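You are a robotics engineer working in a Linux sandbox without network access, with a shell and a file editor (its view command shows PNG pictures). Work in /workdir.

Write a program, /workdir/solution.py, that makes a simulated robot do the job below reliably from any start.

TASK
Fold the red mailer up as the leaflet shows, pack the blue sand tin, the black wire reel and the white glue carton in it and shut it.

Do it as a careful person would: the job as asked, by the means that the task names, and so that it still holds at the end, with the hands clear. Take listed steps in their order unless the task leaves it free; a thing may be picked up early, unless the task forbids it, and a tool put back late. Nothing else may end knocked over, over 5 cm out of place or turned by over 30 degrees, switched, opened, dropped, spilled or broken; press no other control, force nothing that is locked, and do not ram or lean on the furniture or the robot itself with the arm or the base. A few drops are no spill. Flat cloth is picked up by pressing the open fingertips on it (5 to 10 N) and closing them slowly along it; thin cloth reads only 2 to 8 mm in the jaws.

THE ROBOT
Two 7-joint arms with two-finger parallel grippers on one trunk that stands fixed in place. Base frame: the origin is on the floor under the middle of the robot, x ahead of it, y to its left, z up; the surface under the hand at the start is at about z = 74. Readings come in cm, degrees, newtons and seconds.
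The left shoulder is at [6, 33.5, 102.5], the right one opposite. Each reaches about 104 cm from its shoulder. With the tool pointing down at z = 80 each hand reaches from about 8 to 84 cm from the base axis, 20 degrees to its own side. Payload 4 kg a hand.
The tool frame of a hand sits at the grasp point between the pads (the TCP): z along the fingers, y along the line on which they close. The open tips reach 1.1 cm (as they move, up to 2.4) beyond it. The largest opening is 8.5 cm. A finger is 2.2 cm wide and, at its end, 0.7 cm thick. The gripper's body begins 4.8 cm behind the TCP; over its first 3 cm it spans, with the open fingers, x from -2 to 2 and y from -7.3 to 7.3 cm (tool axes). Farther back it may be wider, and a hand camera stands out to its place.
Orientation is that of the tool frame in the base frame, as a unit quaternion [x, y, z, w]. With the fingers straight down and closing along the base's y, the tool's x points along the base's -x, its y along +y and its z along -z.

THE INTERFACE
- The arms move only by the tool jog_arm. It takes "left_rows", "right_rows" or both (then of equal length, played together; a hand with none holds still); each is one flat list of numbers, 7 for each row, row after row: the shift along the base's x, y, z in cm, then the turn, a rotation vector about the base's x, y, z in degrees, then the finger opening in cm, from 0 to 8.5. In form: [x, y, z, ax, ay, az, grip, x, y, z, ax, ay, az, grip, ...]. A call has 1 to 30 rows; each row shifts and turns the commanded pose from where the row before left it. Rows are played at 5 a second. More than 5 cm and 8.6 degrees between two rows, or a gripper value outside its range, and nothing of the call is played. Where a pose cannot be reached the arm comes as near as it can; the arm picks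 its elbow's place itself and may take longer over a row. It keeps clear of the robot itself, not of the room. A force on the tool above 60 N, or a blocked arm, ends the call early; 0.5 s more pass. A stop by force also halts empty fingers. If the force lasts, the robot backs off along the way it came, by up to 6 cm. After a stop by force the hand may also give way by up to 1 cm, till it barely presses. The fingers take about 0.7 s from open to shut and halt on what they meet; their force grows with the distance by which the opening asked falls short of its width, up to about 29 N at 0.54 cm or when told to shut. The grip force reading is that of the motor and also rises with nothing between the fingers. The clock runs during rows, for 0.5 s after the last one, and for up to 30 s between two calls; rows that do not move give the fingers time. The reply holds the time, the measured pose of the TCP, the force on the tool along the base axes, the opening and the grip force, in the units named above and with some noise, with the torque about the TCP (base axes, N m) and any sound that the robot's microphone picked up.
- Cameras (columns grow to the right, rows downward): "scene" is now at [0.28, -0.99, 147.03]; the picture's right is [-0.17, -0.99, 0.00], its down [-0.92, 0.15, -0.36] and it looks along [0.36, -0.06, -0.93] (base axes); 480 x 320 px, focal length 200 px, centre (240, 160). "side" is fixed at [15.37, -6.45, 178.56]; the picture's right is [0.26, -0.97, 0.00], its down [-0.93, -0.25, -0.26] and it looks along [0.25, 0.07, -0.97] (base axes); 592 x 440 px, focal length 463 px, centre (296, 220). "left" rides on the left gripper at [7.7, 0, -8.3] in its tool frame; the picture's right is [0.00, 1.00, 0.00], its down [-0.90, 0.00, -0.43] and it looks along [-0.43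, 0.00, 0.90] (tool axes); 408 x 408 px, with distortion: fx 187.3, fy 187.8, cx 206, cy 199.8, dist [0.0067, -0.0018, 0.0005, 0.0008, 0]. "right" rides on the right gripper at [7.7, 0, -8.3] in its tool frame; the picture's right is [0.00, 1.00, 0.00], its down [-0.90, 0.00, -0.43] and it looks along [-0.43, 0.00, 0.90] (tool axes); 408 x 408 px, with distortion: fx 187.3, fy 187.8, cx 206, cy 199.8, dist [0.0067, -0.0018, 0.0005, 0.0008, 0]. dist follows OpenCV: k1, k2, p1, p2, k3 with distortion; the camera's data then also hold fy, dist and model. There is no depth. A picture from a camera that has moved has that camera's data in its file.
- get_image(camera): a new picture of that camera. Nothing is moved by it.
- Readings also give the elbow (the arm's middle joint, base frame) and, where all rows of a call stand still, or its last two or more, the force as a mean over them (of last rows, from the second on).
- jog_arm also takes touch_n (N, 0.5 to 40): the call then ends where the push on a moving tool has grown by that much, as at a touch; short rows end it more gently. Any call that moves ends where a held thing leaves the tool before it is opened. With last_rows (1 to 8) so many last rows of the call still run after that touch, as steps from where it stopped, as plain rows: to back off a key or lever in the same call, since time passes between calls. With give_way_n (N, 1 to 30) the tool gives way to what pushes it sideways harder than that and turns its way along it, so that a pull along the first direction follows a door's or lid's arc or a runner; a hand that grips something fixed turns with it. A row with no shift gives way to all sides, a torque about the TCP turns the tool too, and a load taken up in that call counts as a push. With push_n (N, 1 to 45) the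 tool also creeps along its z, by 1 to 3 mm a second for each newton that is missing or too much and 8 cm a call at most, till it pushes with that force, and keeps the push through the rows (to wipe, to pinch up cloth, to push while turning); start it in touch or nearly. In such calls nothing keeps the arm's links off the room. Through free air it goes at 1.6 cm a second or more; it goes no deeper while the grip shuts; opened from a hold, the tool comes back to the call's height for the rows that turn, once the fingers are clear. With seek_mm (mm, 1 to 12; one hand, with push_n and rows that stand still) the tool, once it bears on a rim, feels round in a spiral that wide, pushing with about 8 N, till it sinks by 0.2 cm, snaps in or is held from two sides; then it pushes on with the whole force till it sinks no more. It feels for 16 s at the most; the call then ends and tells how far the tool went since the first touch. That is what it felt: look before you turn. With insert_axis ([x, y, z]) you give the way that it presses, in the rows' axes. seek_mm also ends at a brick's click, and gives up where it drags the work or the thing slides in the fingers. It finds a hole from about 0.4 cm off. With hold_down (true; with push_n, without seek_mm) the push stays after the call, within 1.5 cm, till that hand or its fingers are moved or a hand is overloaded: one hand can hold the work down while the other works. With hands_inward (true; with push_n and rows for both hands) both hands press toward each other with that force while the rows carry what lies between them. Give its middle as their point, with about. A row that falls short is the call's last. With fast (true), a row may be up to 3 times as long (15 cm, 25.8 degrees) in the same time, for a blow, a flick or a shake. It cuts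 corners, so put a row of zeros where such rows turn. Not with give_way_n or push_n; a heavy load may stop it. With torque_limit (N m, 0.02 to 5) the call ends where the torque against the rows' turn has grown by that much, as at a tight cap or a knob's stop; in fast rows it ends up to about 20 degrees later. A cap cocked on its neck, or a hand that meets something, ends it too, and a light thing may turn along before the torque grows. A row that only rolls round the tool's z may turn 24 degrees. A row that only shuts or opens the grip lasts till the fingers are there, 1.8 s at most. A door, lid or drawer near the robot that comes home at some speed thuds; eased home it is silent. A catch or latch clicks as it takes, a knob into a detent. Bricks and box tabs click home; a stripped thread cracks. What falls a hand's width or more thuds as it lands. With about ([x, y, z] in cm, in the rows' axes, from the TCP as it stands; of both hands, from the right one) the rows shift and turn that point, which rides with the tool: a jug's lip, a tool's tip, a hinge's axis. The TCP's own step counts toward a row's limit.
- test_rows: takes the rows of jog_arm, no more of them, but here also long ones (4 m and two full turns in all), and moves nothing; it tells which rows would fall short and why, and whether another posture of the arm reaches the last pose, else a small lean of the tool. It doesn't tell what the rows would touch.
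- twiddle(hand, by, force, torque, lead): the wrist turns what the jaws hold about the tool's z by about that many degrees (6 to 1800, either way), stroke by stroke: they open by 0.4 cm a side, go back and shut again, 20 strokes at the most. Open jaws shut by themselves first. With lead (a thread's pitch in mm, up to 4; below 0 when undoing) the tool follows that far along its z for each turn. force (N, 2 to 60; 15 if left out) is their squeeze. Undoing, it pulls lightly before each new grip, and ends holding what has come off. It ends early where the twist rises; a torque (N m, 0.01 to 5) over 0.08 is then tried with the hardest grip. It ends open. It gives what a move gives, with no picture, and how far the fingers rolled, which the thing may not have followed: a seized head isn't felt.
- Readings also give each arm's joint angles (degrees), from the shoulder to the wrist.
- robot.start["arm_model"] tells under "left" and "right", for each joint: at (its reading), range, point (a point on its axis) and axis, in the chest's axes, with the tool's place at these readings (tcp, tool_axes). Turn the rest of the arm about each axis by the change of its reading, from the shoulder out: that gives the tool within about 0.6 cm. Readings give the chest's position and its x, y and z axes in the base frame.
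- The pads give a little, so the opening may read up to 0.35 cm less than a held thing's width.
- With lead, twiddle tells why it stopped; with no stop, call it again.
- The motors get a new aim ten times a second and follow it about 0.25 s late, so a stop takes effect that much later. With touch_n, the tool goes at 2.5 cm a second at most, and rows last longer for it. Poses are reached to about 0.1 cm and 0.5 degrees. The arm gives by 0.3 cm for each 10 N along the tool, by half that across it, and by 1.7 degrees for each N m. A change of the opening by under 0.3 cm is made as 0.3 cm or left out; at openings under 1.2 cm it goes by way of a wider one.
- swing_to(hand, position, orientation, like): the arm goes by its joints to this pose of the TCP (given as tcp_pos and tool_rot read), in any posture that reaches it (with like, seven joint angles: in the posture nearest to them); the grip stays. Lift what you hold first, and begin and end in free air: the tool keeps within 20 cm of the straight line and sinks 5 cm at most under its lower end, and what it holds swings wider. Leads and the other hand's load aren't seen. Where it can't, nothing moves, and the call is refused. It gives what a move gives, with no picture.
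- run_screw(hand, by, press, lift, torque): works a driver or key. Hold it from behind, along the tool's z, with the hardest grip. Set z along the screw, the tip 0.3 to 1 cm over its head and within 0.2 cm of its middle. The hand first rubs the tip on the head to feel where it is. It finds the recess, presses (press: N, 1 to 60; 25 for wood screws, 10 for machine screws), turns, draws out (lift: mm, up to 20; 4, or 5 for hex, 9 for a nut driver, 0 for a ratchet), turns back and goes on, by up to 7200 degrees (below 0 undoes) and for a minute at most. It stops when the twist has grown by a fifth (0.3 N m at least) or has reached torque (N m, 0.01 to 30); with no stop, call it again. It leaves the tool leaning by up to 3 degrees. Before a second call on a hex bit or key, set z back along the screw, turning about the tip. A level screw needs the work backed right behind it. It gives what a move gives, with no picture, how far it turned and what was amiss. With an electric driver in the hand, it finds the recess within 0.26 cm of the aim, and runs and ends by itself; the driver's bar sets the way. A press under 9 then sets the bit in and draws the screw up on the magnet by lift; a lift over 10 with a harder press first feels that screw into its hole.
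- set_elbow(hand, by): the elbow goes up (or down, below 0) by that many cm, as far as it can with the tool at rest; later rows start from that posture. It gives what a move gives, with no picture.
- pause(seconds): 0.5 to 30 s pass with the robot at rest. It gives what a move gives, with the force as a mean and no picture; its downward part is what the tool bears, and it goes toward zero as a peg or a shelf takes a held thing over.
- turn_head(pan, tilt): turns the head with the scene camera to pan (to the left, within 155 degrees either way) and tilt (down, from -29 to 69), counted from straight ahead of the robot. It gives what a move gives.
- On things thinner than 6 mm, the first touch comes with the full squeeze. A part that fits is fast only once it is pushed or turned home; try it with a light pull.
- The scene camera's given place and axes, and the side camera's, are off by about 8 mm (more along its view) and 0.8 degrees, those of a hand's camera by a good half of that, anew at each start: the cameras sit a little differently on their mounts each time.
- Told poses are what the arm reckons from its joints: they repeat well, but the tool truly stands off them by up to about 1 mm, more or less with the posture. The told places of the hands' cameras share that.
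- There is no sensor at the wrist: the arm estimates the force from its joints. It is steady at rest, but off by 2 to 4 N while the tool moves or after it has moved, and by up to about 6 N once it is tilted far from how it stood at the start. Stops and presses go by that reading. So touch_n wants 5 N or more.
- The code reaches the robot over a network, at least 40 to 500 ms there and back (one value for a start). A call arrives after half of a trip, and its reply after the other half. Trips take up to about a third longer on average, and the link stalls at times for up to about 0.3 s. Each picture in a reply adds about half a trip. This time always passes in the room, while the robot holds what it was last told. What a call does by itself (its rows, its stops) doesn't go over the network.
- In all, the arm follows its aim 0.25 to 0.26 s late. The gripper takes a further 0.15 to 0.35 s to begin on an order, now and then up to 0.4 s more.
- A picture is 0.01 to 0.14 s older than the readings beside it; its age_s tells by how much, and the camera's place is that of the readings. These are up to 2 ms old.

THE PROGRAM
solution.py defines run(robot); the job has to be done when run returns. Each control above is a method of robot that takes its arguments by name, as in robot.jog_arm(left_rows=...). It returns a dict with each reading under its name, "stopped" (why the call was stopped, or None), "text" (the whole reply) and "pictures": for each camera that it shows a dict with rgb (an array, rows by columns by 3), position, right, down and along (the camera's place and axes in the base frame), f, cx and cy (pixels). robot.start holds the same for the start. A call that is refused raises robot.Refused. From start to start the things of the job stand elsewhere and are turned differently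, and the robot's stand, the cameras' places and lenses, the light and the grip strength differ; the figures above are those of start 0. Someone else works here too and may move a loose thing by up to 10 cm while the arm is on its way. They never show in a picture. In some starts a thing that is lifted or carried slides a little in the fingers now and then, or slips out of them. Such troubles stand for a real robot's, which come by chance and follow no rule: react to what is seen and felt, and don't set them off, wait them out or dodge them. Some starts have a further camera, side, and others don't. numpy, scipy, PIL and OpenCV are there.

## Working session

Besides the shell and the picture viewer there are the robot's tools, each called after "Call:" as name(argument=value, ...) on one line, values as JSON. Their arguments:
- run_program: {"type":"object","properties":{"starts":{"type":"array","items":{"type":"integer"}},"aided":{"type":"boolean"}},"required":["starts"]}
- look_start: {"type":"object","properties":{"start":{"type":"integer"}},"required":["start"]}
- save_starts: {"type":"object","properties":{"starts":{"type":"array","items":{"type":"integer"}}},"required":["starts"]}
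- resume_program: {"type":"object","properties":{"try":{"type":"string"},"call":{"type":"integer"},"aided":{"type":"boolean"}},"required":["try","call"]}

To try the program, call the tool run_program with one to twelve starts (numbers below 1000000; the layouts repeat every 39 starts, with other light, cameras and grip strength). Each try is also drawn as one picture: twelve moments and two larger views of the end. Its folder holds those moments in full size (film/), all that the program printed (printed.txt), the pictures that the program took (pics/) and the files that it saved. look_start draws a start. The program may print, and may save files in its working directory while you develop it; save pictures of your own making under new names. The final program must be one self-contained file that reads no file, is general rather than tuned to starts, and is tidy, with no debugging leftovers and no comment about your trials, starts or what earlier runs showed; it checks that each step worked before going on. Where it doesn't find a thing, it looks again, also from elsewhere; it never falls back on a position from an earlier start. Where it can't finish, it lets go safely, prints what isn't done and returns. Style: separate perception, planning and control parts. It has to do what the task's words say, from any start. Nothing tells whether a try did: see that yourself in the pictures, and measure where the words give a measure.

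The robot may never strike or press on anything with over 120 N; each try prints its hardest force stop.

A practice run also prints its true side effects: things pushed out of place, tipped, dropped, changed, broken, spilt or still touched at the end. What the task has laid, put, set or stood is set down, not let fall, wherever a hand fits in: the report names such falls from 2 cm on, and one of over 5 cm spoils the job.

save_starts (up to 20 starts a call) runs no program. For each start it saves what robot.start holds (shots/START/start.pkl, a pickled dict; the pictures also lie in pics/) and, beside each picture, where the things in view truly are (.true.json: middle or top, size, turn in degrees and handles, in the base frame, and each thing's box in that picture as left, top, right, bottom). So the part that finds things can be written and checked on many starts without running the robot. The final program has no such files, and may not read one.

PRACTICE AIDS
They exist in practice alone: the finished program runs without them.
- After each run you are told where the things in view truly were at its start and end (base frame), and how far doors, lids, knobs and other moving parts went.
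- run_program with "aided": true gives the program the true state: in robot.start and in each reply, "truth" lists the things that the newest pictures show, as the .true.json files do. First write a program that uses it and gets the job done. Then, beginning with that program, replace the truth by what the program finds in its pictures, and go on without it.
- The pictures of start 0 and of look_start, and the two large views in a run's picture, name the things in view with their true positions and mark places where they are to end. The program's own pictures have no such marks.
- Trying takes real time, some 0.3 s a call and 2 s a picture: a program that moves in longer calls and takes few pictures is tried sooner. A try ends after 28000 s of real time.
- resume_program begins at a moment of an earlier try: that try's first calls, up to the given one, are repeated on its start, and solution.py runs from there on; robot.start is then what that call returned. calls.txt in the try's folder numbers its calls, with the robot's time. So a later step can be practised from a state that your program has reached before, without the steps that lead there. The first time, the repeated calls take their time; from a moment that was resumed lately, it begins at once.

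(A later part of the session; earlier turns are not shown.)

Call:
run_program(starts=[177,195,196,197,198,199,200,201,202,203], aided=true)

```text
start 177: the program ran to its end; ended at 887 s after 421 calls; force stops 0; side effects: none; picture: runs/046_start177/film.png
truly, at the start (base frame, cm): red mailer middle [44.9, 11.8, 74.1], turned -71.0 degrees; blue sand tin middle [51.0, -18.8, 76.5], turned 98.0 degrees; red mailer inside top [45.3, 11.9, 74.3], turned -71.0 degrees; black wire reel middle [43.5, -19.9, 76.3], turned 98.0 degrees; white glue carton middle [36.5, -20.9, 76.3], turned 98.0 degrees; red mailer left back ear middle [49.1, 25.4, 74.1], turned to 0.0 degrees (shut 90.0, open 0.0); red mailer back wall middle [53.0, 14.6, 74.1], turned to -0.0 degrees (shut 90.0, open 0.0); red mailer left outer wall middle [40.9, 23.3, 74.1], turned to -0.0 degrees (shut 90.0, open 0.0); red mailer left lid wing middle [57.6, 27.1, 74.1], turned to 0.0 degrees (shut 90.0, open 0.0); red mailer lid middle [60.9, 17.3, 74.1], turned to -0.0 degrees (shut 90.0, open 0.0); red mailer left wall top middle [39.8, 26.4, 74.1], turned to 0.0 degrees (shut 90.0, open 0.0); red mailer left inner wall middle [38.8, 29.4, 74.1], turned to 0.0 degrees (shut 90.0, open 0.0); red mailer left front ear middle [33.2, 19.8, 74.1], turned to -0.0 degrees (shut 90.0, open 0.0); refill goods board middle [43.9, -19.8, 74.5], turned 98.0 degrees; red mailer front wall middle [36.9, 9.0, 74.1], turned to 0.0 degrees (shut 90.0, open 0.0); red mailer right back ear middle [56.6, 3.7, 74.1], turned to 0.0 degrees (shut 90.0, open 0.0)
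truly, at the end (base frame, cm): red mailer middle [49.2, 12.2, 74.1], turned 180.0 degrees; blue sand tin middle [44.8, 9.7, 75.8], turned 171.0 degrees; red mailer inside top [49.2, 11.8, 74.3], turned 180.0 degrees; black wire reel middle [51.5, 9.6, 75.6], turned 174.0 degrees; white glue carton middle [48.9, 14.7, 75.6], turned -179.0 degrees; red mailer back wall middle [49.2, 6.6, 77.1], turned to 91.1 degrees (shut 90.0, open 0.0); red mailer front wall middle [49.2, 17.9, 77.0], turned to 89.3 degrees (shut 90.0, open 0.0); red mailer tuck flap middle [49.2, 17.6, 76.9], turned to 88.2 degrees (shut 90.0, open 0.0); red mailer lid middle [49.2, 12.1, 79.7], turned to 91.3 degrees (shut 90.0, open 0.0); red mailer left wall top middle [58.2, 12.2, 80.0], turned to 87.2 degrees (shut 90.0, open 0.0); red mailer right wall top middle [40.2, 12.2, 79.9], turned to 91.2 degrees (shut 90.0, open 0.0); red mailer left back ear middle [58.2, 9.1, 76.9], turned to 89.5 degrees (shut 90.0, open 0.0); red mailer right back ear middle [40.2, 9.1, 76.9], turned to 89.5 degrees (shut 90.0, open 0.0); red mailer right front ear middle [40.2, 15.4, 76.9], turned to 89.5 degrees (shut 90.0, open 0.0); red mailer left front ear middle [58.2, 15.4, 76.9], turned to 89.5 degrees (shut 90.0, open 0.0); refill goods board middle [43.9, -19.8, 74.5], turned 98.0 degrees
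truly, parts that move: red mailer left back ear turns from 90 (shut) to 0 (open) degrees: 0 at the start, -72.9 to 154.8 on the way, 89.5 at the end; red mailer back wall turns from 90 (shut) to 0 (open) degrees: -0 at the start, -0 to 160.6 on the way, 91.1 at the end; red mailer left outer wall turns from 90 (shut) to 0 (open) degrees: -0 at the start, -1 to 90.5 on the way, 89.5 at the end; red mailer left lid wing turns from 90 (shut) to 0 (open) degrees: 0 at the start, 0 to 155.7 on the way, 90.2 at the end; red mailer lid turns from 90 (shut) to 0 (open) degrees: -0 at the start, -12.2 to 91.3 on the way, 91.3 at the end; red mailer left wall top turns from 90 (shut) to 0 (open) degrees: 0 at the start, 0 to 99.4 on the way, 87.2 at the end; red mailer left inner wall turns from 90 (shut) to 0 (open) degrees: 0 at the start, 0 to 108.6 on the way, 92.1 at the end; red mailer left front ear turns from 90 (shut) to 0 (open) degrees: -0 at the start, -78.9 to 151.7 on the way, 89.5 at the end
Backing off: the fingers lost their hold
Backing off: the fingers lost their hold
DONE t=887

start 195: the program ran to its end; ended at 770 s after 338 calls; force stops 0; side effects: none; picture: runs/046_start195/film.png
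truly, at the start (base frame, cm): red mailer middle [34.1, 18.1, 74.1], turned -68.0 degrees; blue sand tin middle [34.9, -17.8, 76.5], turned 176.0 degrees; red mailer inside top [34.4, 18.2, 74.3], turned -68.0 degrees; black wire reel middle [34.3, -25.4, 76.3], turned 176.0 degrees; white glue carton middle [33.8, -32.4, 76.3], turned 176.0 degrees; red mailer right lid wing middle [53.7, 14.7, 74.1], turned to 0.0 degrees (shut 90.0, open 0.0); red mailer lid middle [49.8, 24.3, 74.1], turned to -0.0 degrees (shut 90.0, open 0.0); red mailer back wall middle [42.0, 21.2, 74.1], turned to -0.0 degrees (shut 90.0, open 0.0); red mailer right back ear middle [46.1, 10.5, 74.1], turned to 0.0 degrees (shut 90.0, open 0.0); red mailer tuck flap middle [57.3, 27.2, 74.1], turned to -0.0 degrees (shut 90.0, open 0.0); mailer leaflet middle [75.7, 19.8, 87.3], turned -92.0 degrees; red mailer left lid wing middle [46.1, 33.9, 74.1], turned to 0.0 degrees (shut 90.0, open 0.0); red mailer right outer wall middle [38.5, 6.7, 74.1], turned to -0.0 degrees (shut 90.0, open 0.0); red mailer left back ear middle [37.7, 31.8, 74.1], turned to 0.0 degrees (shut 90.0, open 0.0); red mailer right wall top middle [39.7, 3.6, 74.1], turned to 0.0 degrees (shut 90.0, open 0.0); red mailer right inner wall middle [40.9, 0.7, 74.1], turned to 0.0 degrees (shut 90.0, open 0.0)
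truly, at the end (base frame, cm): red mailer middle [49.0, 12.1, 74.1], turned -180.0 degrees; blue sand tin middle [44.9, 9.5, 75.8], turned -123.0 degrees; red mailer inside top [49.0, 11.7, 74.3], turned -180.0 degrees; black wire reel middle [51.6, 9.3, 75.6], turned -117.0 degrees; white glue carton middle [48.9, 14.9, 75.6], turned -1.0 degrees; red mailer front wall middle [49.0, 17.8, 77.0], turned to 89.2 degrees (shut 90.0, open 0.0); red mailer back wall middle [49.0, 6.6, 77.1], turned to 91.2 degrees (shut 90.0, open 0.0); red mailer tuck flap middle [49.0, 17.5, 76.9], turned to 88.3 degrees (shut 90.0, open 0.0); red mailer lid middle [49.0, 12.1, 79.7], turned to 91.2 degrees (shut 90.0, open 0.0); red mailer left wall top middle [58.0, 12.2, 80.0], turned to 87.8 degrees (shut 90.0, open 0.0); red mailer right wall top middle [40.0, 12.1, 80.0], turned to 90.4 degrees (shut 90.0, open 0.0); red mailer left front ear middle [58.0, 15.3, 77.0], turned to 89.5 degrees (shut 90.0, open 0.0); red mailer right front ear middle [40.0, 15.3, 77.0], turned to 89.5 degrees (shut 90.0, open 0.0); red mailer left back ear middle [58.0, 9.0, 76.9], turned to 89.5 degrees (shut 90.0, open 0.0); red mailer right back ear middle [40.0, 9.0, 76.9], turned to 89.5 degrees (shut 90.0, open 0.0); red mailer left lid wing middle [57.2, 12.1, 77.6], turned to 89.3 degrees (shut 90.0, open 0.0)
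truly, parts that move: red mailer right lid wing turns from 90 (shut) to 0 (open) degrees: 0 at the start, -4.6 to 156.9 on the way, 91.1 at the end; red mailer lid turns from 90 (shut) to 0 (open) degrees: -0 at the start, -10.7 to 91.2 on the way, 91.2 at the end; red mailer back wall turns from 90 (shut) to 0 (open) degrees: -0 at the start, -0 to 159.8 on the way, 91.2 at the end; red mailer right back ear turns from 90 (shut) to 0 (open) degrees: 0 at the start, -70.2 to 151.9 on the way, 89.5 at the end; red mailer tuck flap turns from 90 (shut) to 0 (open) degrees: -0 at the start, -0.8 to 114.9 on the way, 88.3 at the end; red mailer left lid wing turns from 90 (shut) to 0 (open) degrees: 0 at the start, 0 to 153.9 on the way, 89.3 at the end; red mailer right outer wall turns from 90 (shut) to 0 (open) degrees: -0 at the start, -0.2 to 90.5 on the way, 89.5 at the end; red mailer left back ear turns from 90 (shut) to 0 (open) degrees: 0 at the start, -70.2 to 151.6 on the way, 89.5 at the end
Backing off: the fingers lost their hold
DONE t=769

start 196: the program ran to its end; ended at 862 s after 342 calls; force stops 0; side effects: none; picture: runs/046_start196/film.png
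truly, at the start (base frame, cm): red mailer middle [50.2, 17.8, 74.1], turned -72.0 degrees; blue sand tin middle [52.8, -14.7, 76.5], turned -174.0 degrees; red mailer inside top [50.5, 18.0, 74.3], turned -72.0 degrees; black wire reel middle [53.6, -22.2, 76.3], turned -174.0 degrees; white glue carton middle [54.4, -29.3, 76.3], turned -174.0 degrees; refill goods board middle [53.6, -21.8, 74.5], turned -174.0 degrees; red mailer back wall middle [58.3, 20.5, 74.1], turned to -0.0 degrees (shut 90.0, open 0.0); red mailer front wall middle [42.1, 15.2, 74.1], turned to 0.0 degrees (shut 90.0, open 0.0); red mailer left outer wall middle [46.4, 29.5, 74.1], turned to -0.0 degrees (shut 90.0, open 0.0); red mailer right outer wall middle [53.9, 6.2, 74.1], turned to -0.0 degrees (shut 90.0, open 0.0); red mailer left back ear middle [54.7, 31.4, 74.1], turned to 0.0 degrees (shut 90.0, open 0.0); red mailer right back ear middle [61.7, 9.5, 74.1], turned to 0.0 degrees (shut 90.0, open 0.0); red mailer left front ear middle [38.6, 26.2, 74.1], turned to -0.0 degrees (shut 90.0, open 0.0); red mailer right front ear middle [45.7, 4.3, 74.1], turned to -0.0 degrees (shut 90.0, open 0.0); red mailer left wall top middle [45.4, 32.6, 74.1], turned to 0.0 degrees (shut 90.0, open 0.0); red mailer right wall top middle [54.9, 3.1, 74.1], turned to 0.0 degrees (shut 90.0, open 0.0)
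truly, at the end (base frame, cm): red mailer middle [49.6, 14.8, 74.1], turned -180.0 degrees; blue sand tin middle [45.5, 12.3, 75.8], turned -102.0 degrees; red mailer inside top [49.6, 14.4, 74.3], turned -180.0 degrees; black wire reel middle [52.2, 12.2, 75.6], turned -134.0 degrees; white glue carton middle [49.5, 17.4, 75.6], turned 179.0 degrees; red mailer front wall middle [49.6, 20.5, 77.0], turned to 89.2 degrees (shut 90.0, open 0.0); red mailer back wall middle [49.6, 9.2, 77.1], turned to 91.2 degrees (shut 90.0, open 0.0); red mailer tuck flap middle [49.6, 20.2, 76.9], turned to 88.3 degrees (shut 90.0, open 0.0); red mailer lid middle [49.6, 14.8, 79.7], turned to 91.2 degrees (shut 90.0, open 0.0); red mailer left wall top middle [58.6, 14.8, 80.0], turned to 86.3 degrees (shut 90.0, open 0.0); red mailer right wall top middle [40.6, 14.8, 80.0], turned to 89.9 degrees (shut 90.0, open 0.0); red mailer left front ear middle [58.6, 18.0, 77.0], turned to 89.5 degrees (shut 90.0, open 0.0); red mailer right front ear middle [40.6, 18.0, 77.0], turned to 89.5 degrees (shut 90.0, open 0.0); red mailer right back ear middle [40.6, 11.7, 76.9], turned to 89.5 degrees (shut 90.0, open 0.0); red mailer left back ear middle [58.6, 11.7, 76.9], turned to 89.5 degrees (shut 90.0, open 0.0); red mailer left lid wing middle [57.8, 14.8, 77.6], turned to 90.0 degrees (shut 90.0, open 0.0)
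truly, parts that move: red mailer back wall turns from 90 (shut) to 0 (open) degrees: -0 at the start, -0 to 162.3 on the way, 91.2 at the end; red mailer front wall turns from 90 (shut) to 0 (open) degrees: 0 at the start, 0 to 161.6 on the way, 89.2 at the end; red mailer left outer wall turns from 90 (shut) to 0 (open) degrees: -0 at the start, -0 to 90.5 on the way, 89.5 at the end; red mailer right outer wall turns from 90 (shut) to 0 (open) degrees: -0 at the start, -0.2 to 90.5 on the way, 89.5 at the end; red mailer left back ear turns from 90 (shut) to 0 (open) degrees: 0 at the start, -78.4 to 152.2 on the way, 89.5 at the end; red mailer right back ear turns from 90 (shut) to 0 (open) degrees: 0 at the start, -78.4 to 152.9 on the way, 89.5 at the end; red mailer left front ear turns from 90 (shut) to 0 (open) degrees: -0 at the start, -78.9 to 147.1 on the way, 89.5 at the end; red mailer right front ear turns from 90 (shut) to 0 (open) degrees: -0 at the start, -78.9 to 144.2 on the way, 89.5 at the end
DONE t=861

start 197: the program ran to its end; ended at 812 s after 350 calls; force stops 0; side effects: none; picture: runs/046_start197/film.png
truly, at the start (base frame, cm): red mailer middle [62.6, 13.9, 74.1], turned -86.0 degrees; blue sand tin middle [56.4, -23.0, 76.5], turned -85.0 degrees; red mailer inside top [63.0, 13.9, 74.3], turned -86.0 degrees; black wire reel middle [63.9, -22.3, 76.3], turned -85.0 degrees; white glue carton middle [71.0, -21.7, 76.3], turned -85.0 degrees; red mailer front wall middle [54.1, 13.3, 74.1], turned to 0.0 degrees (shut 90.0, open 0.0); red mailer left front ear middle [53.4, 24.7, 74.1], turned to -0.0 degrees (shut 90.0, open 0.0); red mailer right front ear middle [55.1, 1.8, 74.1], turned to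 -0.0 degrees (shut 90.0, open 0.0); red mailer left outer wall middle [61.7, 26.1, 74.1], turned to -0.0 degrees (shut 90.0, open 0.0); red mailer left wall top middle [61.5, 29.3, 74.1], turned to 0.0 degrees (shut 90.0, open 0.0); red mailer right outer wall middle [63.5, 1.7, 74.1], turned to -0.0 degrees (shut 90.0, open 0.0); refill goods board middle [63.5, -22.4, 74.5], turned -85.0 degrees; red mailer back wall middle [71.2, 14.5, 74.1], turned to -0.0 degrees (shut 90.0, open 0.0); red mailer left inner wall middle [61.2, 32.5, 74.1], turned to 0.0 degrees (shut 90.0, open 0.0); red mailer right wall top middle [63.8, -1.5, 74.1], turned to 0.0 degrees (shut 90.0, open 0.0); red mailer left back ear middle [70.2, 26.0, 74.1], turned to 0.0 degrees (shut 90.0, open 0.0)
truly, at the end (base frame, cm): red mailer middle [59.5, 20.2, 74.1], turned -180.0 degrees; blue sand tin middle [55.5, 17.7, 75.8], turned -14.0 degrees; red mailer inside top [59.5, 19.8, 74.3], turned -180.0 degrees; black wire reel middle [62.1, 17.8, 75.6], turned -15.0 degrees; white glue carton middle [59.6, 22.9, 75.6], turned 1.0 degrees; red mailer front wall middle [59.5, 25.9, 77.0], turned to 89.2 degrees (shut 90.0, open 0.0); red mailer back wall middle [59.5, 14.6, 77.1], turned to 91.2 degrees (shut 90.0, open 0.0); red mailer tuck flap middle [59.5, 25.6, 76.9], turned to 88.3 degrees (shut 90.0, open 0.0); red mailer lid middle [59.5, 20.2, 79.7], turned to 91.2 degrees (shut 90.0, open 0.0); red mailer left wall top middle [68.5, 20.3, 80.0], turned to 85.4 degrees (shut 90.0, open 0.0); red mailer right wall top middle [50.5, 20.2, 80.0], turned to 88.8 degrees (shut 90.0, open 0.0); red mailer left front ear middle [68.5, 23.5, 77.0], turned to 89.5 degrees (shut 90.0,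 open 0.0); red mailer left back ear middle [68.5, 17.2, 76.9], turned to 89.5 degrees (shut 90.0, open 0.0); red mailer right back ear middle [50.5, 17.1, 76.9], turned to 89.5 degrees (shut 90.0, open 0.0); red mailer left lid wing middle [67.7, 20.2, 77.6], turned to 89.6 degrees (shut 90.0, open 0.0); red mailer right lid wing middle [51.3, 20.2, 77.6], turned to 90.3 degrees (shut 90.0, open 0.0)
truly, parts that move: red mailer front wall turns from 90 (shut) to 0 (open) degrees: 0 at the start, 0 to 161.4 on the way, 89.2 at the end; red mailer left front ear turns from 90 (shut) to 0 (open) degrees: -0 at the start, -78.9 to 147.8 on the way, 89.5 at the end; red mailer right front ear turns from 90 (shut) to 0 (open) degrees: -0 at the start, -78.9 to 143.9 on the way, 89.5 at the end; red mailer left outer wall turns from 90 (shut) to 0 (open) degrees: -0 at the start, -0 to 90.5 on the way, 89.5 at the end; red mailer left wall top turns from 90 (shut) to 0 (open) degrees: 0 at the start, -0.1 to 98.9 on the way, 85.4 at the end; red mailer right outer wall turns from 90 (shut) to 0 (open) degrees: -0 at the start, -0.2 to 90.5 on the way, 89.5 at the end; red mailer back wall turns from 90 (shut) to 0 (open) degrees: -0 at the start, -0 to 162.2 on the way, 91.2 at the end; red mailer left inner wall turns from 90 (shut) to 0 (open) degrees: 0 at the start, -0.1 to 109.9 on the way, 93.8 at the end
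DONE t=811

start 198: the program ran to its end; ended at 759 s after 356 calls; force stops 1, the hardest at 60 N; side effects: none; picture: runs/046_start198/film.png
truly, at the start (base frame, cm): red mailer middle [43.4, 2.7, 74.1], turned -98.0 degrees; blue sand tin middle [37.8, -31.5, 76.5], turned -63.0 degrees; red mailer inside top [43.8, 2.7, 74.3], turned -98.0 degrees; black wire reel middle [44.6, -28.1, 76.3], turned -63.0 degrees; white glue carton middle [51.0, -24.9, 76.3], turned -63.0 degrees; red mailer front wall middle [35.0, 3.9, 74.1], turned to 0.0 degrees (shut 90.0, open 0.0); red mailer right front ear middle [33.5, -7.4, 74.1], turned to -0.0 degrees (shut 90.0, open 0.0); red mailer right outer wall middle [41.7, -9.4, 74.1], turned to -0.0 degrees (shut 90.0, open 0.0); red mailer left front ear middle [36.8, 15.3, 74.1], turned to -0.0 degrees (shut 90.0, open 0.0); red mailer right wall top middle [41.2, -12.6, 74.1], turned to 0.0 degrees (shut 90.0, open 0.0); red mailer back wall middle [51.9, 1.5, 74.1], turned to -0.0 degrees (shut 90.0, open 0.0); red mailer left outer wall middle [45.2, 14.8, 74.1], turned to -0.0 degrees (shut 90.0, open 0.0); red mailer right back ear middle [50.1, -9.9, 74.1], turned to 0.0 degrees (shut 90.0, open 0.0); red mailer right inner wall middle [40.8, -15.8, 74.1], turned to 0.0 degrees (shut 90.0, open 0.0); red mailer left wall top middle [45.7, 18.0, 74.1], turned to 0.0 degrees (shut 90.0, open 0.0); red mailer left back ear middle [53.4, 12.9, 74.1], turned to 0.0 degrees (shut 90.0, open 0.0)
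truly, at the end (base frame, cm): red mailer middle [48.9, 12.2, 74.1], turned 180.0 degrees; red mailer inside top [48.9, 11.8, 74.3], turned 180.0 degrees; white glue carton middle [48.9, 14.7, 75.6], turned 1.0 degrees; red mailer back wall middle [48.9, 6.6, 77.1], turned to 91.1 degrees (shut 90.0, open 0.0); red mailer front wall middle [48.9, 17.9, 77.0], turned to 89.3 degrees (shut 90.0, open 0.0); red mailer tuck flap middle [48.9, 17.5, 76.9], turned to 88.3 degrees (shut 90.0, open 0.0); red mailer lid middle [48.9, 12.1, 79.7], turned to 91.3 degrees (shut 90.0, open 0.0); red mailer left wall top middle [57.9, 12.1, 80.0], turned to 87.8 degrees (shut 90.0, open 0.0); red mailer right wall top middle [39.9, 12.2, 79.9], turned to 92.9 degrees (shut 90.0, open 0.0); red mailer left back ear middle [57.9, 9.0, 76.9], turned to 89.5 degrees (shut 90.0, open 0.0); red mailer right back ear middle [39.9, 9.1, 76.9], turned to 89.5 degrees (shut 90.0, open 0.0); red mailer left front ear middle [57.9, 15.3, 76.9], turned to 89.5 degrees (shut 90.0, open 0.0); red mailer left lid wing middle [57.1, 12.1, 77.6], turned to 91.0 degrees (shut 90.0, open 0.0); red mailer right lid wing middle [40.8, 12.2, 77.6], turned to 91.2 degrees (shut 90.0, open 0.0); red mailer left inner wall middle [57.6, 12.1, 77.1], turned to 91.5 degrees (shut 90.0, open 0.0); red mailer right inner wall middle [40.3, 12.2, 77.1], turned to 86.4 degrees (shut 90.0, open 0.0)
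truly, parts that move: red mailer front wall turns from 90 (shut) to 0 (open) degrees: 0 at the start, 0 to 161.8 on the way, 89.3 at the end; red mailer right front ear turns from 90 (shut) to 0 (open) degrees: -0 at the start, -78.9 to 145.5 on the way, 89.5 at the end; red mailer right outer wall turns from 90 (shut) to 0 (open) degrees: -0 at the start, -0.2 to 90.5 on the way, 89.5 at the end; red mailer left front ear turns from 90 (shut) to 0 (open) degrees: -0 at the start, -78.9 to 145.3 on the way, 89.5 at the end; red mailer right wall top turns from 90 (shut) to 0 (open) degrees: 0 at the start, -0.1 to 99.5 on the way, 92.9 at the end; red mailer back wall turns from 90 (shut) to 0 (open) degrees: -0 at the start, -0.3 to 160.7 on the way, 91.1 at the end; red mailer left outer wall turns from 90 (shut) to 0 (open) degrees: -0 at the start, -0 to 90.5 on the way, 89.5 at the end; red mailer right back ear turns from 90 (shut) to 0 (open) degrees: 0 at the start, -73.1 to 150.2 on the way, 89.5 at the end
Backing off: stopped in row 8 (left hand): the force on the tool passed its limit at 60 N (the readings are from after the stop); the commanded pose is now the measured one
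DONE t=759

start 199: the program ran to its end; ended at 705 s after 323 calls; force stops 0; side effects: none; picture: runs/046_start199/film.png
truly, at the start (base frame, cm): red mailer middle [41.6, 12.5, 74.1], turned -123.0 degrees; blue sand tin middle [38.9, -18.9, 76.5], turned -144.0 degrees; red mailer inside top [41.9, 12.3, 74.3], turned -123.0 degrees; black wire reel middle [43.4, -25.1, 76.3], turned -144.0 degrees; white glue carton middle [47.6, -30.8, 76.3], turned -144.0 degrees; red mailer left back ear middle [54.9, 17.6, 74.1], turned to 0.0 degrees (shut 90.0, open 0.0); red mailer back wall middle [48.8, 7.9, 74.1], turned to -0.0 degrees (shut 90.0, open 0.0); red mailer left outer wall middle [48.2, 22.8, 74.1], turned to -0.0 degrees (shut 90.0, open 0.0); red mailer left lid wing middle [61.5, 12.0, 74.1], turned to 0.0 degrees (shut 90.0, open 0.0); red mailer left wall top middle [49.9, 25.5, 74.1], turned to 0.0 degrees (shut 90.0, open 0.0); red mailer lid middle [55.9, 3.3, 74.1], turned to -0.0 degrees (shut 90.0, open 0.0); red mailer left inner wall middle [51.6, 28.2, 74.1], turned to 0.0 degrees (shut 90.0, open 0.0); red mailer left front ear middle [40.7, 26.7, 74.1], turned to -0.0 degrees (shut 90.0, open 0.0); red mailer front wall middle [34.4, 17.1, 74.1], turned to 0.0 degrees (shut 90.0, open 0.0); red mailer tuck flap middle [62.6, -1.0, 74.1], turned to -0.0 degrees (shut 90.0, open 0.0); refill goods board middle [43.2, -24.8, 74.5], turned -144.0 degrees
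truly, at the end (base frame, cm): red mailer middle [49.1, 12.1, 74.1], turned -180.0 degrees; blue sand tin middle [45.0, 9.6, 75.8], turned -45.0 degrees; red mailer inside top [49.1, 11.7, 74.3], turned -180.0 degrees; black wire reel middle [51.7, 9.7, 75.6], turned -45.0 degrees; white glue carton middle [49.3, 14.7, 75.6], turned 1.0 degrees; red mailer back wall middle [49.1, 6.5, 77.1], turned to 91.2 degrees (shut 90.0, open 0.0); red mailer front wall middle [49.1, 17.8, 77.0], turned to 89.2 degrees (shut 90.0, open 0.0); red mailer tuck flap middle [49.1, 17.5, 76.9], turned to 88.3 degrees (shut 90.0, open 0.0); red mailer lid middle [49.1, 12.1, 79.7], turned to 91.2 degrees (shut 90.0, open 0.0); red mailer left wall top middle [58.1, 12.1, 80.0], turned to 89.6 degrees (shut 90.0, open 0.0); red mailer right wall top middle [40.1, 12.1, 79.9], turned to 92.7 degrees (shut 90.0, open 0.0); red mailer left back ear middle [58.1, 9.0, 76.9], turned to 89.5 degrees (shut 90.0, open 0.0); red mailer right back ear middle [40.1, 9.0, 76.9], turned to 89.5 degrees (shut 90.0, open 0.0); red mailer left front ear middle [58.1, 15.3, 77.0], turned to 89.5 degrees (shut 90.0, open 0.0); red mailer right front ear middle [40.1, 15.3, 77.0], turned to 89.5 degrees (shut 90.0, open 0.0); red mailer left lid wing middle [57.3, 12.1, 77.6], turned to 88.9 degrees (shut 90.0, open 0.0)
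truly, parts that move: red mailer left back ear turns from 90 (shut) to 0 (open) degrees: 0 at the start, -75.5 to 152.5 on the way, 89.5 at the end; red mailer back wall turns from 90 (shut) to 0 (open) degrees: -0 at the start, -0 to 161.5 on the way, 91.2 at the end; red mailer left outer wall turns from 90 (shut) to 0 (open) degrees: -0 at the start, -0.1 to 90.5 on the way, 89.5 at the end; red mailer left lid wing turns from 90 (shut) to 0 (open) degrees: 0 at the start, 0 to 153 on the way, 88.9 at the end; red mailer left wall top turns from 90 (shut) to 0 (open) degrees: 0 at the start, 0 to 99.1 on the way, 89.6 at the end; red mailer lid turns from 90 (shut) to 0 (open) degrees: -0 at the start, -13.6 to 91.2 on the way, 91.2 at the end; red mailer left inner wall turns from 90 (shut) to 0 (open) degrees: 0 at the start, 0 to 108.7 on the way, 89.7 at the end; red mailer left front ear turns from 90 (shut) to 0 (open) degrees: -0 at the start, -78.9 to 143.6 on the way, 89.5 at the end
DONE t=704

start 200: the program ran to its end; ended at 778 s after 346 calls; force stops 0; side effects: none; picture: runs/046_start200/film.png
truly, at the start (base frame, cm): red mailer middle [60.2, 13.9, 74.1], turned -77.0 degrees; blue sand tin middle [73.5, -23.0, 76.5], turned 93.0 degrees; red mailer inside top [60.6, 14.0, 74.3], turned -77.0 degrees; black wire reel middle [65.9, -23.4, 76.3], turned 93.0 degrees; white glue carton middle [58.8, -23.8, 76.3], turned 93.0 degrees; red mailer left front ear middle [49.5, 23.2, 74.1], turned to -0.0 degrees (shut 90.0, open 0.0); red mailer front wall middle [51.9, 12.0, 74.1], turned to 0.0 degrees (shut 90.0, open 0.0); red mailer left outer wall middle [57.5, 25.8, 74.1], turned to -0.0 degrees (shut 90.0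, open 0.0); red mailer left wall top middle [56.8, 29.0, 74.1], turned to 0.0 degrees (shut 90.0, open 0.0); red mailer left inner wall middle [56.1, 32.1, 74.1], turned to 0.0 degrees (shut 90.0, open 0.0); red mailer left back ear middle [65.9, 26.9, 74.1], turned to 0.0 degrees (shut 90.0, open 0.0); red mailer back wall middle [68.6, 15.8, 74.1], turned to -0.0 degrees (shut 90.0, open 0.0); red mailer right front ear middle [54.5, 0.8, 74.1], turned to -0.0 degrees (shut 90.0, open 0.0); red mailer right outer wall middle [62.9, 1.9, 74.1], turned to -0.0 degrees (shut 90.0, open 0.0); red mailer right wall top middle [63.6, -1.2, 74.1], turned to 0.0 degrees (shut 90.0, open 0.0); red mailer left lid wing middle [74.5, 27.7, 74.1], turned to 0.0 degrees (shut 90.0, open 0.0)
truly, at the end (base frame, cm): red mailer middle [59.6, 20.4, 74.1], turned -179.0 degrees; blue sand tin middle [55.5, 17.7, 75.8], turned 46.0 degrees; red mailer inside top [59.7, 20.0, 74.3], turned -179.0 degrees; black wire reel middle [62.2, 17.8, 75.6], turned 174.0 degrees; white glue carton middle [59.4, 23.0, 75.6], turned -179.0 degrees; red mailer front wall middle [59.5, 26.1, 77.0], turned to 89.2 degrees (shut 90.0, open 0.0); red mailer back wall middle [59.8, 14.8, 77.1], turned to 91.2 degrees (shut 90.0, open 0.0); red mailer tuck flap middle [59.5, 25.8, 76.9], turned to 88.3 degrees (shut 90.0, open 0.0); red mailer lid middle [59.6, 20.3, 79.7], turned to 91.2 degrees (shut 90.0, open 0.0); red mailer left wall top middle [68.7, 20.6, 80.0], turned to 87.4 degrees (shut 90.0, open 0.0); red mailer right wall top middle [50.6, 20.2, 80.0], turned to 81.4 degrees (shut 90.0, open 0.0); red mailer left front ear middle [68.6, 23.8, 76.9], turned to 89.5 degrees (shut 90.0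, open 0.0); red mailer right front ear middle [50.6, 23.4, 76.9], turned to 89.5 degrees (shut 90.0, open 0.0); red mailer right back ear middle [50.7, 17.1, 76.9], turned to 89.5 degrees (shut 90.0, open 0.0); red mailer left back ear middle [68.7, 17.5, 76.9], turned to 89.5 degrees (shut 90.0, open 0.0); red mailer left lid wing middle [67.8, 20.5, 77.6], turned to 90.0 degrees (shut 90.0, open 0.0)
truly, parts that move: red mailer left front ear turns from 90 (shut) to 0 (open) degrees: -0 at the start, -78.8 to 155.3 on the way, 89.5 at the end; red mailer front wall turns from 90 (shut) to 0 (open) degrees: 0 at the start, 0 to 161.4 on the way, 89.2 at the end; red mailer left outer wall turns from 90 (shut) to 0 (open) degrees: -0 at the start, -2 to 90.5 on the way, 89.5 at the end; red mailer left wall top turns from 90 (shut) to 0 (open) degrees: 0 at the start, -0.1 to 98.9 on the way, 87.4 at the end; red mailer left inner wall turns from 90 (shut) to 0 (open) degrees: 0 at the start, -0.1 to 109.2 on the way, 91.9 at the end; red mailer left back ear turns from 90 (shut) to 0 (open) degrees: 0 at the start, -78.1 to 155.6 on the way, 89.5 at the end; red mailer back wall turns from 90 (shut) to 0 (open) degrees: -0 at the start, -0 to 162.2 on the way, 91.2 at the end; red mailer right front ear turns from 90 (shut) to 0 (open) degrees: -0 at the start, -78.8 to 146 on the way, 89.5 at the end
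DONE t=777

start 201: the program ran to its end; ended at 843 s after 324 calls; force stops 0; side effects: none; picture: runs/046_start201/film.png
truly, at the start (base frame, cm): red mailer middle [51.7, 13.5, 74.1], turned -99.0 degrees; blue sand tin middle [64.0, -17.5, 76.5], turned 170.0 degrees; red mailer inside top [52.1, 13.5, 74.3], turned -99.0 degrees; black wire reel middle [62.7, -24.9, 76.3], turned 170.0 degrees; white glue carton middle [61.5, -31.9, 76.3], turned 170.0 degrees; red mailer front wall middle [43.3, 14.9, 74.1], turned to 0.0 degrees (shut 90.0, open 0.0); red mailer back wall middle [60.2, 12.2, 74.1], turned to -0.0 degrees (shut 90.0, open 0.0); red mailer left outer wall middle [53.7, 25.6, 74.1], turned to -0.0 degrees (shut 90.0, open 0.0); red mailer left front ear middle [45.2, 26.2, 74.1], turned to -0.0 degrees (shut 90.0, open 0.0); red mailer left back ear middle [61.8, 23.5, 74.1], turned to 0.0 degrees (shut 90.0, open 0.0); red mailer left wall top middle [54.2, 28.8, 74.1], turned to 0.0 degrees (shut 90.0, open 0.0); red mailer right outer wall middle [49.8, 1.4, 74.1], turned to -0.0 degrees (shut 90.0, open 0.0); red mailer left inner wall middle [54.7, 32.0, 74.1], turned to 0.0 degrees (shut 90.0, open 0.0); red mailer right front ear middle [41.6, 3.5, 74.1], turned to -0.0 degrees (shut 90.0, open 0.0); red mailer right back ear middle [58.2, 0.9, 74.1], turned to 0.0 degrees (shut 90.0, open 0.0); red mailer lid middle [68.5, 10.9, 74.1], turned to -0.0 degrees (shut 90.0, open 0.0)
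truly, at the end (base frame, cm): red mailer middle [49.2, 12.1, 74.1], turned -180.0 degrees; blue sand tin middle [45.2, 9.6, 75.8], turned -117.0 degrees; red mailer inside top [49.2, 11.7, 74.3], turned -180.0 degrees; black wire reel middle [51.9, 9.4, 75.6], turned -130.0 degrees; white glue carton middle [49.3, 14.5, 75.6], turned 180.0 degrees; red mailer back wall middle [49.2, 6.5, 77.1], turned to 91.2 degrees (shut 90.0, open 0.0); red mailer front wall middle [49.2, 17.8, 77.0], turned to 89.2 degrees (shut 90.0, open 0.0); red mailer tuck flap middle [49.2, 17.5, 76.9], turned to 88.3 degrees (shut 90.0, open 0.0); red mailer lid middle [49.2, 12.0, 79.7], turned to 91.2 degrees (shut 90.0, open 0.0); red mailer left wall top middle [58.2, 12.1, 80.0], turned to 89.8 degrees (shut 90.0, open 0.0); red mailer right wall top middle [40.2, 12.0, 80.0], turned to 88.8 degrees (shut 90.0, open 0.0); red mailer right back ear middle [40.2, 8.9, 76.9], turned to 89.5 degrees (shut 90.0, open 0.0); red mailer left front ear middle [58.2, 15.3, 77.0], turned to 89.5 degrees (shut 90.0, open 0.0); red mailer right front ear middle [40.2, 15.2, 77.0], turned to 89.5 degrees (shut 90.0, open 0.0); red mailer left lid wing middle [57.4, 12.1, 77.6], turned to 89.5 degrees (shut 90.0, open 0.0); red mailer right lid wing middle [41.0, 12.0, 77.6], turned to 90.6 degrees (shut 90.0, open 0.0)
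truly, parts that move: red mailer front wall turns from 90 (shut) to 0 (open) degrees: 0 at the start, 0 to 161.5 on the way, 89.2 at the end; red mailer back wall turns from 90 (shut) to 0 (open) degrees: -0 at the start, -0 to 162.1 on the way, 91.2 at the end; red mailer left outer wall turns from 90 (shut) to 0 (open) degrees: -0 at the start, -0 to 90.5 on the way, 89.5 at the end; red mailer left front ear turns from 90 (shut) to 0 (open) degrees: -0 at the start, -78.9 to 144.6 on the way, 89.5 at the end; red mailer left back ear turns from 90 (shut) to 0 (open) degrees: 0 at the start, -77.6 to 152.2 on the way, 89.5 at the end; red mailer left wall top turns from 90 (shut) to 0 (open) degrees: 0 at the start, 0 to 99.4 on the way, 89.8 at the end; red mailer right outer wall turns from 90 (shut) to 0 (open) degrees: -0 at the start, -0.2 to 90.9 on the way, 89.5 at the end; red mailer left inner wall turns from 90 (shut) to 0 (open) degrees: 0 at the start, 0 to 108.3 on the way, 89.5 at the end
DONE t=841

start 202: the program ran to its end; ended at 760 s after 325 calls; force stops 0; side effects: none; picture: runs/046_start202/film.png
truly, at the start (base frame, cm): red mailer middle [50.5, 16.6, 74.1], turned -105.0 degrees; blue sand tin middle [51.6, -20.6, 76.5], turned -85.0 degrees; red mailer inside top [50.9, 16.5, 74.3], turned -105.0 degrees; black wire reel middle [59.1, -19.9, 76.3], turned -85.0 degrees; white glue carton middle [66.2, -19.3, 76.3], turned -85.0 degrees; red mailer back wall middle [58.8, 14.4, 74.1], turned to -0.0 degrees (shut 90.0, open 0.0); red mailer front wall middle [42.2, 18.7, 74.1], turned to 0.0 degrees (shut 90.0, open 0.0); red mailer right outer wall middle [47.4, 4.7, 74.1], turned to -0.0 degrees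 (shut 90.0, open 0.0); red mailer left outer wall middle [53.6, 28.5, 74.1], turned to -0.0 degrees (shut 90.0, open 0.0); red mailer right back ear middle [55.7, 3.4, 74.1], turned to 0.0 degrees (shut 90.0, open 0.0); red mailer left back ear middle [61.5, 25.6, 74.1], turned to 0.0 degrees (shut 90.0, open 0.0); red mailer right front ear middle [39.4, 7.6, 74.1], turned to -0.0 degrees (shut 90.0, open 0.0); red mailer right wall top middle [46.6, 1.6, 74.1], turned to 0.0 degrees (shut 90.0, open 0.0); red mailer lid middle [66.9, 12.3, 74.1], turned to -0.0 degrees (shut 90.0, open 0.0); red mailer left front ear middle [45.2, 29.8, 74.1], turned to -0.0 degrees (shut 90.0, open 0.0); red mailer left wall top middle [54.4, 31.6, 74.1], turned to 0.0 degrees (shut 90.0, open 0.0)
truly, at the end (base frame, cm): red mailer middle [49.2, 12.1, 74.1], turned -180.0 degrees; blue sand tin middle [45.1, 9.5, 75.8], turned -14.0 degrees; black wire reel middle [51.9, 9.7, 75.6], turned -15.0 degrees; white glue carton middle [49.2, 14.8, 75.6], turned 0.0 degrees; red mailer back wall middle [49.2, 6.5, 77.1], turned to 91.2 degrees (shut 90.0, open 0.0); red mailer front wall middle [49.2, 17.8, 77.0], turned to 89.2 degrees (shut 90.0, open 0.0); red mailer tuck flap middle [49.2, 17.5, 76.9], turned to 88.4 degrees (shut 90.0, open 0.0); red mailer lid middle [49.2, 12.0, 79.7], turned to 91.2 degrees (shut 90.0, open 0.0); red mailer left wall top middle [58.2, 12.1, 80.0], turned to 84.6 degrees (shut 90.0, open 0.0); red mailer right wall top middle [40.1, 12.1, 79.9], turned to 93.3 degrees (shut 90.0, open 0.0); red mailer left back ear middle [58.2, 9.0, 76.9], turned to 89.5 degrees (shut 90.0, open 0.0); red mailer left front ear middle [58.2, 15.3, 77.0],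 turned to 89.5 degrees (shut 90.0, open 0.0); red mailer left lid wing middle [57.4, 12.1, 77.6], turned to 89.0 degrees (shut 90.0, open 0.0); red mailer left inner wall middle [57.8, 12.1, 77.2], turned to 94.7 degrees (shut 90.0, open 0.0); refill goods board middle [58.7, -19.9, 74.5], turned -85.0 degrees; red mailer right inner wall middle [40.5, 12.1, 77.1], turned to 86.0 degrees (shut 90.0, open 0.0)
truly, parts that move: red mailer back wall turns from 90 (shut) to 0 (open) degrees: -0 at the start, -0 to 161.3 on the way, 91.2 at the end; red mailer front wall turns from 90 (shut) to 0 (open) degrees: 0 at the start, 0 to 161.6 on the way, 89.2 at the end; red mailer right outer wall turns from 90 (shut) to 0 (open) degrees: -0 at the start, -0.2 to 90.5 on the way, 89.5 at the end; red mailer left outer wall turns from 90 (shut) to 0 (open) degrees: -0 at the start, -0 to 90.5 on the way, 89.5 at the end; red mailer right back ear turns from 90 (shut) to 0 (open) degrees: 0 at the start, -75.2 to 152.1 on the way, 89.5 at the end; red mailer left back ear turns from 90 (shut) to 0 (open) degrees: 0 at the start, -75.2 to 152.5 on the way, 89.5 at the end; red mailer right front ear turns from 90 (shut) to 0 (open) degrees: -0 at the start, -78.9 to 144.2 on the way, 89.5 at the end; red mailer right wall top turns from 90 (shut) to 0 (open) degrees: 0 at the start, 0 to 99.6 on the way, 93.3 at the end
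DONE t=760

start 203: the program ran to its end; ended at 754 s after 345 calls; force stops 0; side effects: none; picture: runs/046_start203/film.png
truly, at the start (base frame, cm): red mailer middle [30.5, 4.7, 74.1], turned -90.0 degrees; blue sand tin middle [37.7, -29.1, 76.5], turned -14.0 degrees; red mailer inside top [30.9, 4.7, 74.3], turned -90.0 degrees; black wire reel middle [39.5, -21.7, 76.3], turned -14.0 degrees; white glue carton middle [41.2, -14.8, 76.3], turned -14.0 degrees; red mailer lid middle [47.4, 4.7, 74.1], turned to -0.0 degrees (shut 90.0, open 0.0); red mailer back wall middle [39.1, 4.7, 74.1], turned to -0.0 degrees (shut 90.0, open 0.0); red mailer left lid wing middle [47.6, 15.0, 74.1], turned to 0.0 degrees (shut 90.0, open 0.0); red mailer tuck flap middle [55.5, 4.7, 74.1], turned to -0.0 degrees (shut 90.0, open 0.0); red mailer left back ear middle [38.9, 16.2, 74.1], turned to 0.0 degrees (shut 90.0, open 0.0); red mailer right lid wing middle [47.5, -5.6, 74.1], turned to 0.0 degrees (shut 90.0, open 0.0); red mailer right back ear middle [38.9, -6.8, 74.1], turned to 0.0 degrees (shut 90.0, open 0.0); refill goods board middle [39.4, -22.1, 74.5], turned -14.0 degrees; red mailer left outer wall middle [30.5, 17.0, 74.1], turned to -0.0 degrees (shut 90.0, open 0.0); red mailer left wall top middle [30.5, 20.2, 74.1], turned to 0.0 degrees (shut 90.0, open 0.0); red mailer right outer wall middle [30.5, -7.5, 74.1], turned to -0.0 degrees (shut 90.0, open 0.0)
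truly, at the end (base frame, cm): red mailer middle [49.1, 14.6, 74.1], turned -180.0 degrees; blue sand tin middle [45.1, 12.1, 75.8], turned 45.0 degrees; black wire reel middle [51.7, 11.9, 75.6], turned 36.0 degrees; white glue carton middle [49.1, 17.0, 75.6], turned 0.0 degrees; red mailer front wall middle [49.1, 20.3, 77.0], turned to 89.3 degrees (shut 90.0, open 0.0); red mailer back wall middle [49.1, 9.0, 77.1], turned to 91.1 degrees (shut 90.0, open 0.0); red mailer tuck flap middle [49.1, 20.0, 76.9], turned to 88.3 degrees (shut 90.0, open 0.0); red mailer lid middle [49.1, 14.6, 79.7], turned to 91.3 degrees (shut 90.0, open 0.0); red mailer left wall top middle [58.1, 14.6, 80.0], turned to 87.3 degrees (shut 90.0, open 0.0); red mailer right wall top middle [40.0, 14.6, 79.9], turned to 91.4 degrees (shut 90.0, open 0.0); red mailer left front ear middle [58.1, 17.8, 76.9], turned to 89.5 degrees (shut 90.0, open 0.0); red mailer right front ear middle [40.1, 17.8, 76.9], turned to 89.5 degrees (shut 90.0, open 0.0); red mailer left back ear middle [58.1, 11.5, 76.9], turned to 89.5 degrees (shut 90.0, open 0.0); red mailer right back ear middle [40.1, 11.5, 76.9], turned to 89.5 degrees (shut 90.0, open 0.0); red mailer left lid wing middle [57.3, 14.6, 77.6], turned to 89.0 degrees (shut 90.0, open 0.0); red mailer right lid wing middle [40.9, 14.6, 77.6], turned to 90.2 degrees (shut 90.0, open 0.0)
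truly, parts that move: red mailer lid turns from 90 (shut) to 0 (open) degrees: -0 at the start, -11 to 91.3 on the way, 91.3 at the end; red mailer back wall turns from 90 (shut) to 0 (open) degrees: -0 at the start, -0 to 159.9 on the way, 91.1 at the end; red mailer left lid wing turns from 90 (shut) to 0 (open) degrees: 0 at the start, 0 to 153.8 on the way, 89 at the end; red mailer tuck flap turns from 90 (shut) to 0 (open) degrees: -0 at the start, -0.1 to 112.6 on the way, 88.3 at the end; red mailer left back ear turns from 90 (shut) to 0 (open) degrees: 0 at the start, -70.7 to 153.1 on the way, 89.5 at the end; red mailer right lid wing turns from 90 (shut) to 0 (open) degrees: 0 at the start, -4.8 to 155.4 on the way, 90.2 at the end; red mailer right back ear turns from 90 (shut) to 0 (open) degrees: 0 at the start, -70.7 to 152.3 on the way, 89.5 at the end; red mailer left outer wall turns from 90 (shut) to 0 (open) degrees: -0 at the start, -0 to 90.5 on the way, 89.5 at the end
DONE t=754
```

```bash
cd /workdir; for s in 177 195 198; do echo "== $s"; grep -n -B7 -A5 "Backing" runs/046_start$s/log.txt | grep -v "c0.15.*s=0.9\|reel c0.15.*s=0.7" | cut -c1-170; done; tail -3 runs/046_start198/log.txt | cut -c1-200; grep "c0.15" runs/046_start198/log.txt | tail -3
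```

```text
== 177
192-    0 t=473 R(4.0,36.6,13.4)F(1,-1,0)
193-  reel c0.1 [ 43.6 -19.9  75. ] s=0.77 err[0.1 0.  0. ]
194-    0 t=475 R(5.8,31.9,6.0)F(2,-1,0)
195-    1 t=476 R(5.8,31.9,2.6)F(0,0,0)
196-    2 t=478 R(5.9,32.0,2.2)F(0,0,-1)g4.75
197-   t=480 STOP stopped in row 4 (right hand): the held thing left the tool; the comma
198-    3 t=480 R(5.9,32.0,9.5)F(0,-1,-1)
199:Backing off: the fingers lost their hold
200-    0 t=484 L(0.2,-17.2,28.5)F(1,0,1) R(4.5,31.5,25.2)F(1,0,0)
201-    0 t=486 L(0.1,-17.2,28.6)F(0,1,1) R(-0.2,17.3,28.5)F(2,1,-1)
202- see2 t=486 (49.5,12.0,180) q=0.97 err(-0.05,0.08,-0.3) 
--
236-   t=532 Q6 right 13
237-    1 t=532 R(12.9,32.8,2.7)F(2,0,1)
238-   t=534 Q6 right 13
239-    2 t=534 R(12.8,32.8,2.1)F(2,-1,0)g6.57
240-    3 t=536 R(12.7,32.8,9.4)F(1,0,0)g6.57
241-   t=539 STOP stopped in row 12 (right hand): the held thing left the tool; the comm
242-    4 t=539 R(-2.8,6.4,9.2)F(1,0,0)
243:Backing off: the fingers lost their hold
244-    0 t=542 L(0.1,-17.2,28.5)F(-1,0,0) R(-2.1,6.5,25.5)F(2,-1,-1)
245-    0 t=544 L(0.1,-17.2,28.6)F(0,1,0) R(-0.1,17.3,28.6)F(2,0,0)
246- see2 t=544 (49.5,12.0,180) q=0.88 err(-0.06,0.12,-0.1) 
== 195
197-  reel c0.1 [ 34.5 -25.3  75. ] s=0.75 err[0.2 0.1 0. ]
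198-    0 t=501 R(15.7,37.0,6.0)F(0,1,0)
199-    1 t=503 R(15.6,37.0,2.5)F(0,1,1)
200-    2 t=506 R(15.7,37.0,2.1)F(1,1,1)g4.77
201-    3 t=507 R(15.7,37.1,9.5)F(1,3,-1)g4.77
202-   t=509 STOP stopped in row 6 (right hand): the held thing left the tool; the comma
203-    4 t=509 R(5.0,27.6,9.4)F(1,1,-1)
204:Backing off: the fingers lost their hold
205-    0 t=512 L(-0.3,-17.3,28.6)F(0,1,2) R(3.6,27.0,25.1)F(0,1,-1)
206-    0 t=515 L(-0.2,-17.2,28.6)F(0,1,2) R(0.0,17.2,28.6)F(2,2,0)
207- see2 t=515 (49.6,11.9,181) q=0.94 err(0.16,-0.05,-0.2) 
== 198
10-   t=31 swing right [-22  15 -27 102 -31  66  10] off 1
11-    0 t=34 R(-13.4,2.6,0.9)F(-1,1,-1) L(1.1,2.0,1.3)F(-1,-1,0) box(-0.2,-0.1,0.3)
12-    1 t=35 R(-13.1,2.5,0.0)F(0,1,2) L(0.9,2.0,0.6)F(2,1,14)
13-    2 t=39 L(0.9,2.1,0.5)F(-3,4,40)
14-    3 t=41 R(-12.6,2.5,0.0)F(-27,-3,10) L(0.9,2.0,0.5)F(9,1,37)
15-   t=43 STOP stopped in row 8 (left hand): the force on the tool passed its limit a
16-    4 t=43 R(-12.2,2.6,0.3)F(0,0,0) box(0.5,-0.1,-0.7)
17:Backing off: stopped in row 8 (left hand): the force on the tool passed its limit at 60 N (the readings are from after the stop); the commanded pose is now the measure
18-    0 t=51 L(-2.4,17.5,28.3)F(0,-1,1) R(2.6,-17.0,28.4)F(0,2,2)
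19-   t=54 swing right [  2  13   4 103 -39  70  17] off 1
20-    0 t=54 L(-2.5,17.1,28.4)F(0,0,1) R(2.5,-17.0,28.6)F(1,2,2)
21- see2 t=54 (44.1,2.6,-9) q=0.93 err(0.07,0.04,0.3) fw=-2/0
22-   t=58 swing right [-24  15 -28 102 -31  66  10] off 0
    0 t=759 L(-17.3,-0.3,28.7)F(0,0,0) R(17.2,0.0,28.6)F(-1,3,0)
 see2 t=759 (49.1,12.2,270) q=0.92 err(0.17,0.01,-0.2) lid=91/91 tf=89/88 llw=89/91 rlw=89/91
DONE t=759
  tin c0.15 [46.7 13.4 74.3] s=0.97 err[ 0.2  0.1 -0. ]
  reel c0.15 [46.9  6.8 74.3] s=0.77 err[ 0.1  0.1 -0. ]
  carton c0.15 [51.9  9.3 74.3] s=0.91 err[ 0.3  0.  -0. ] 0
```

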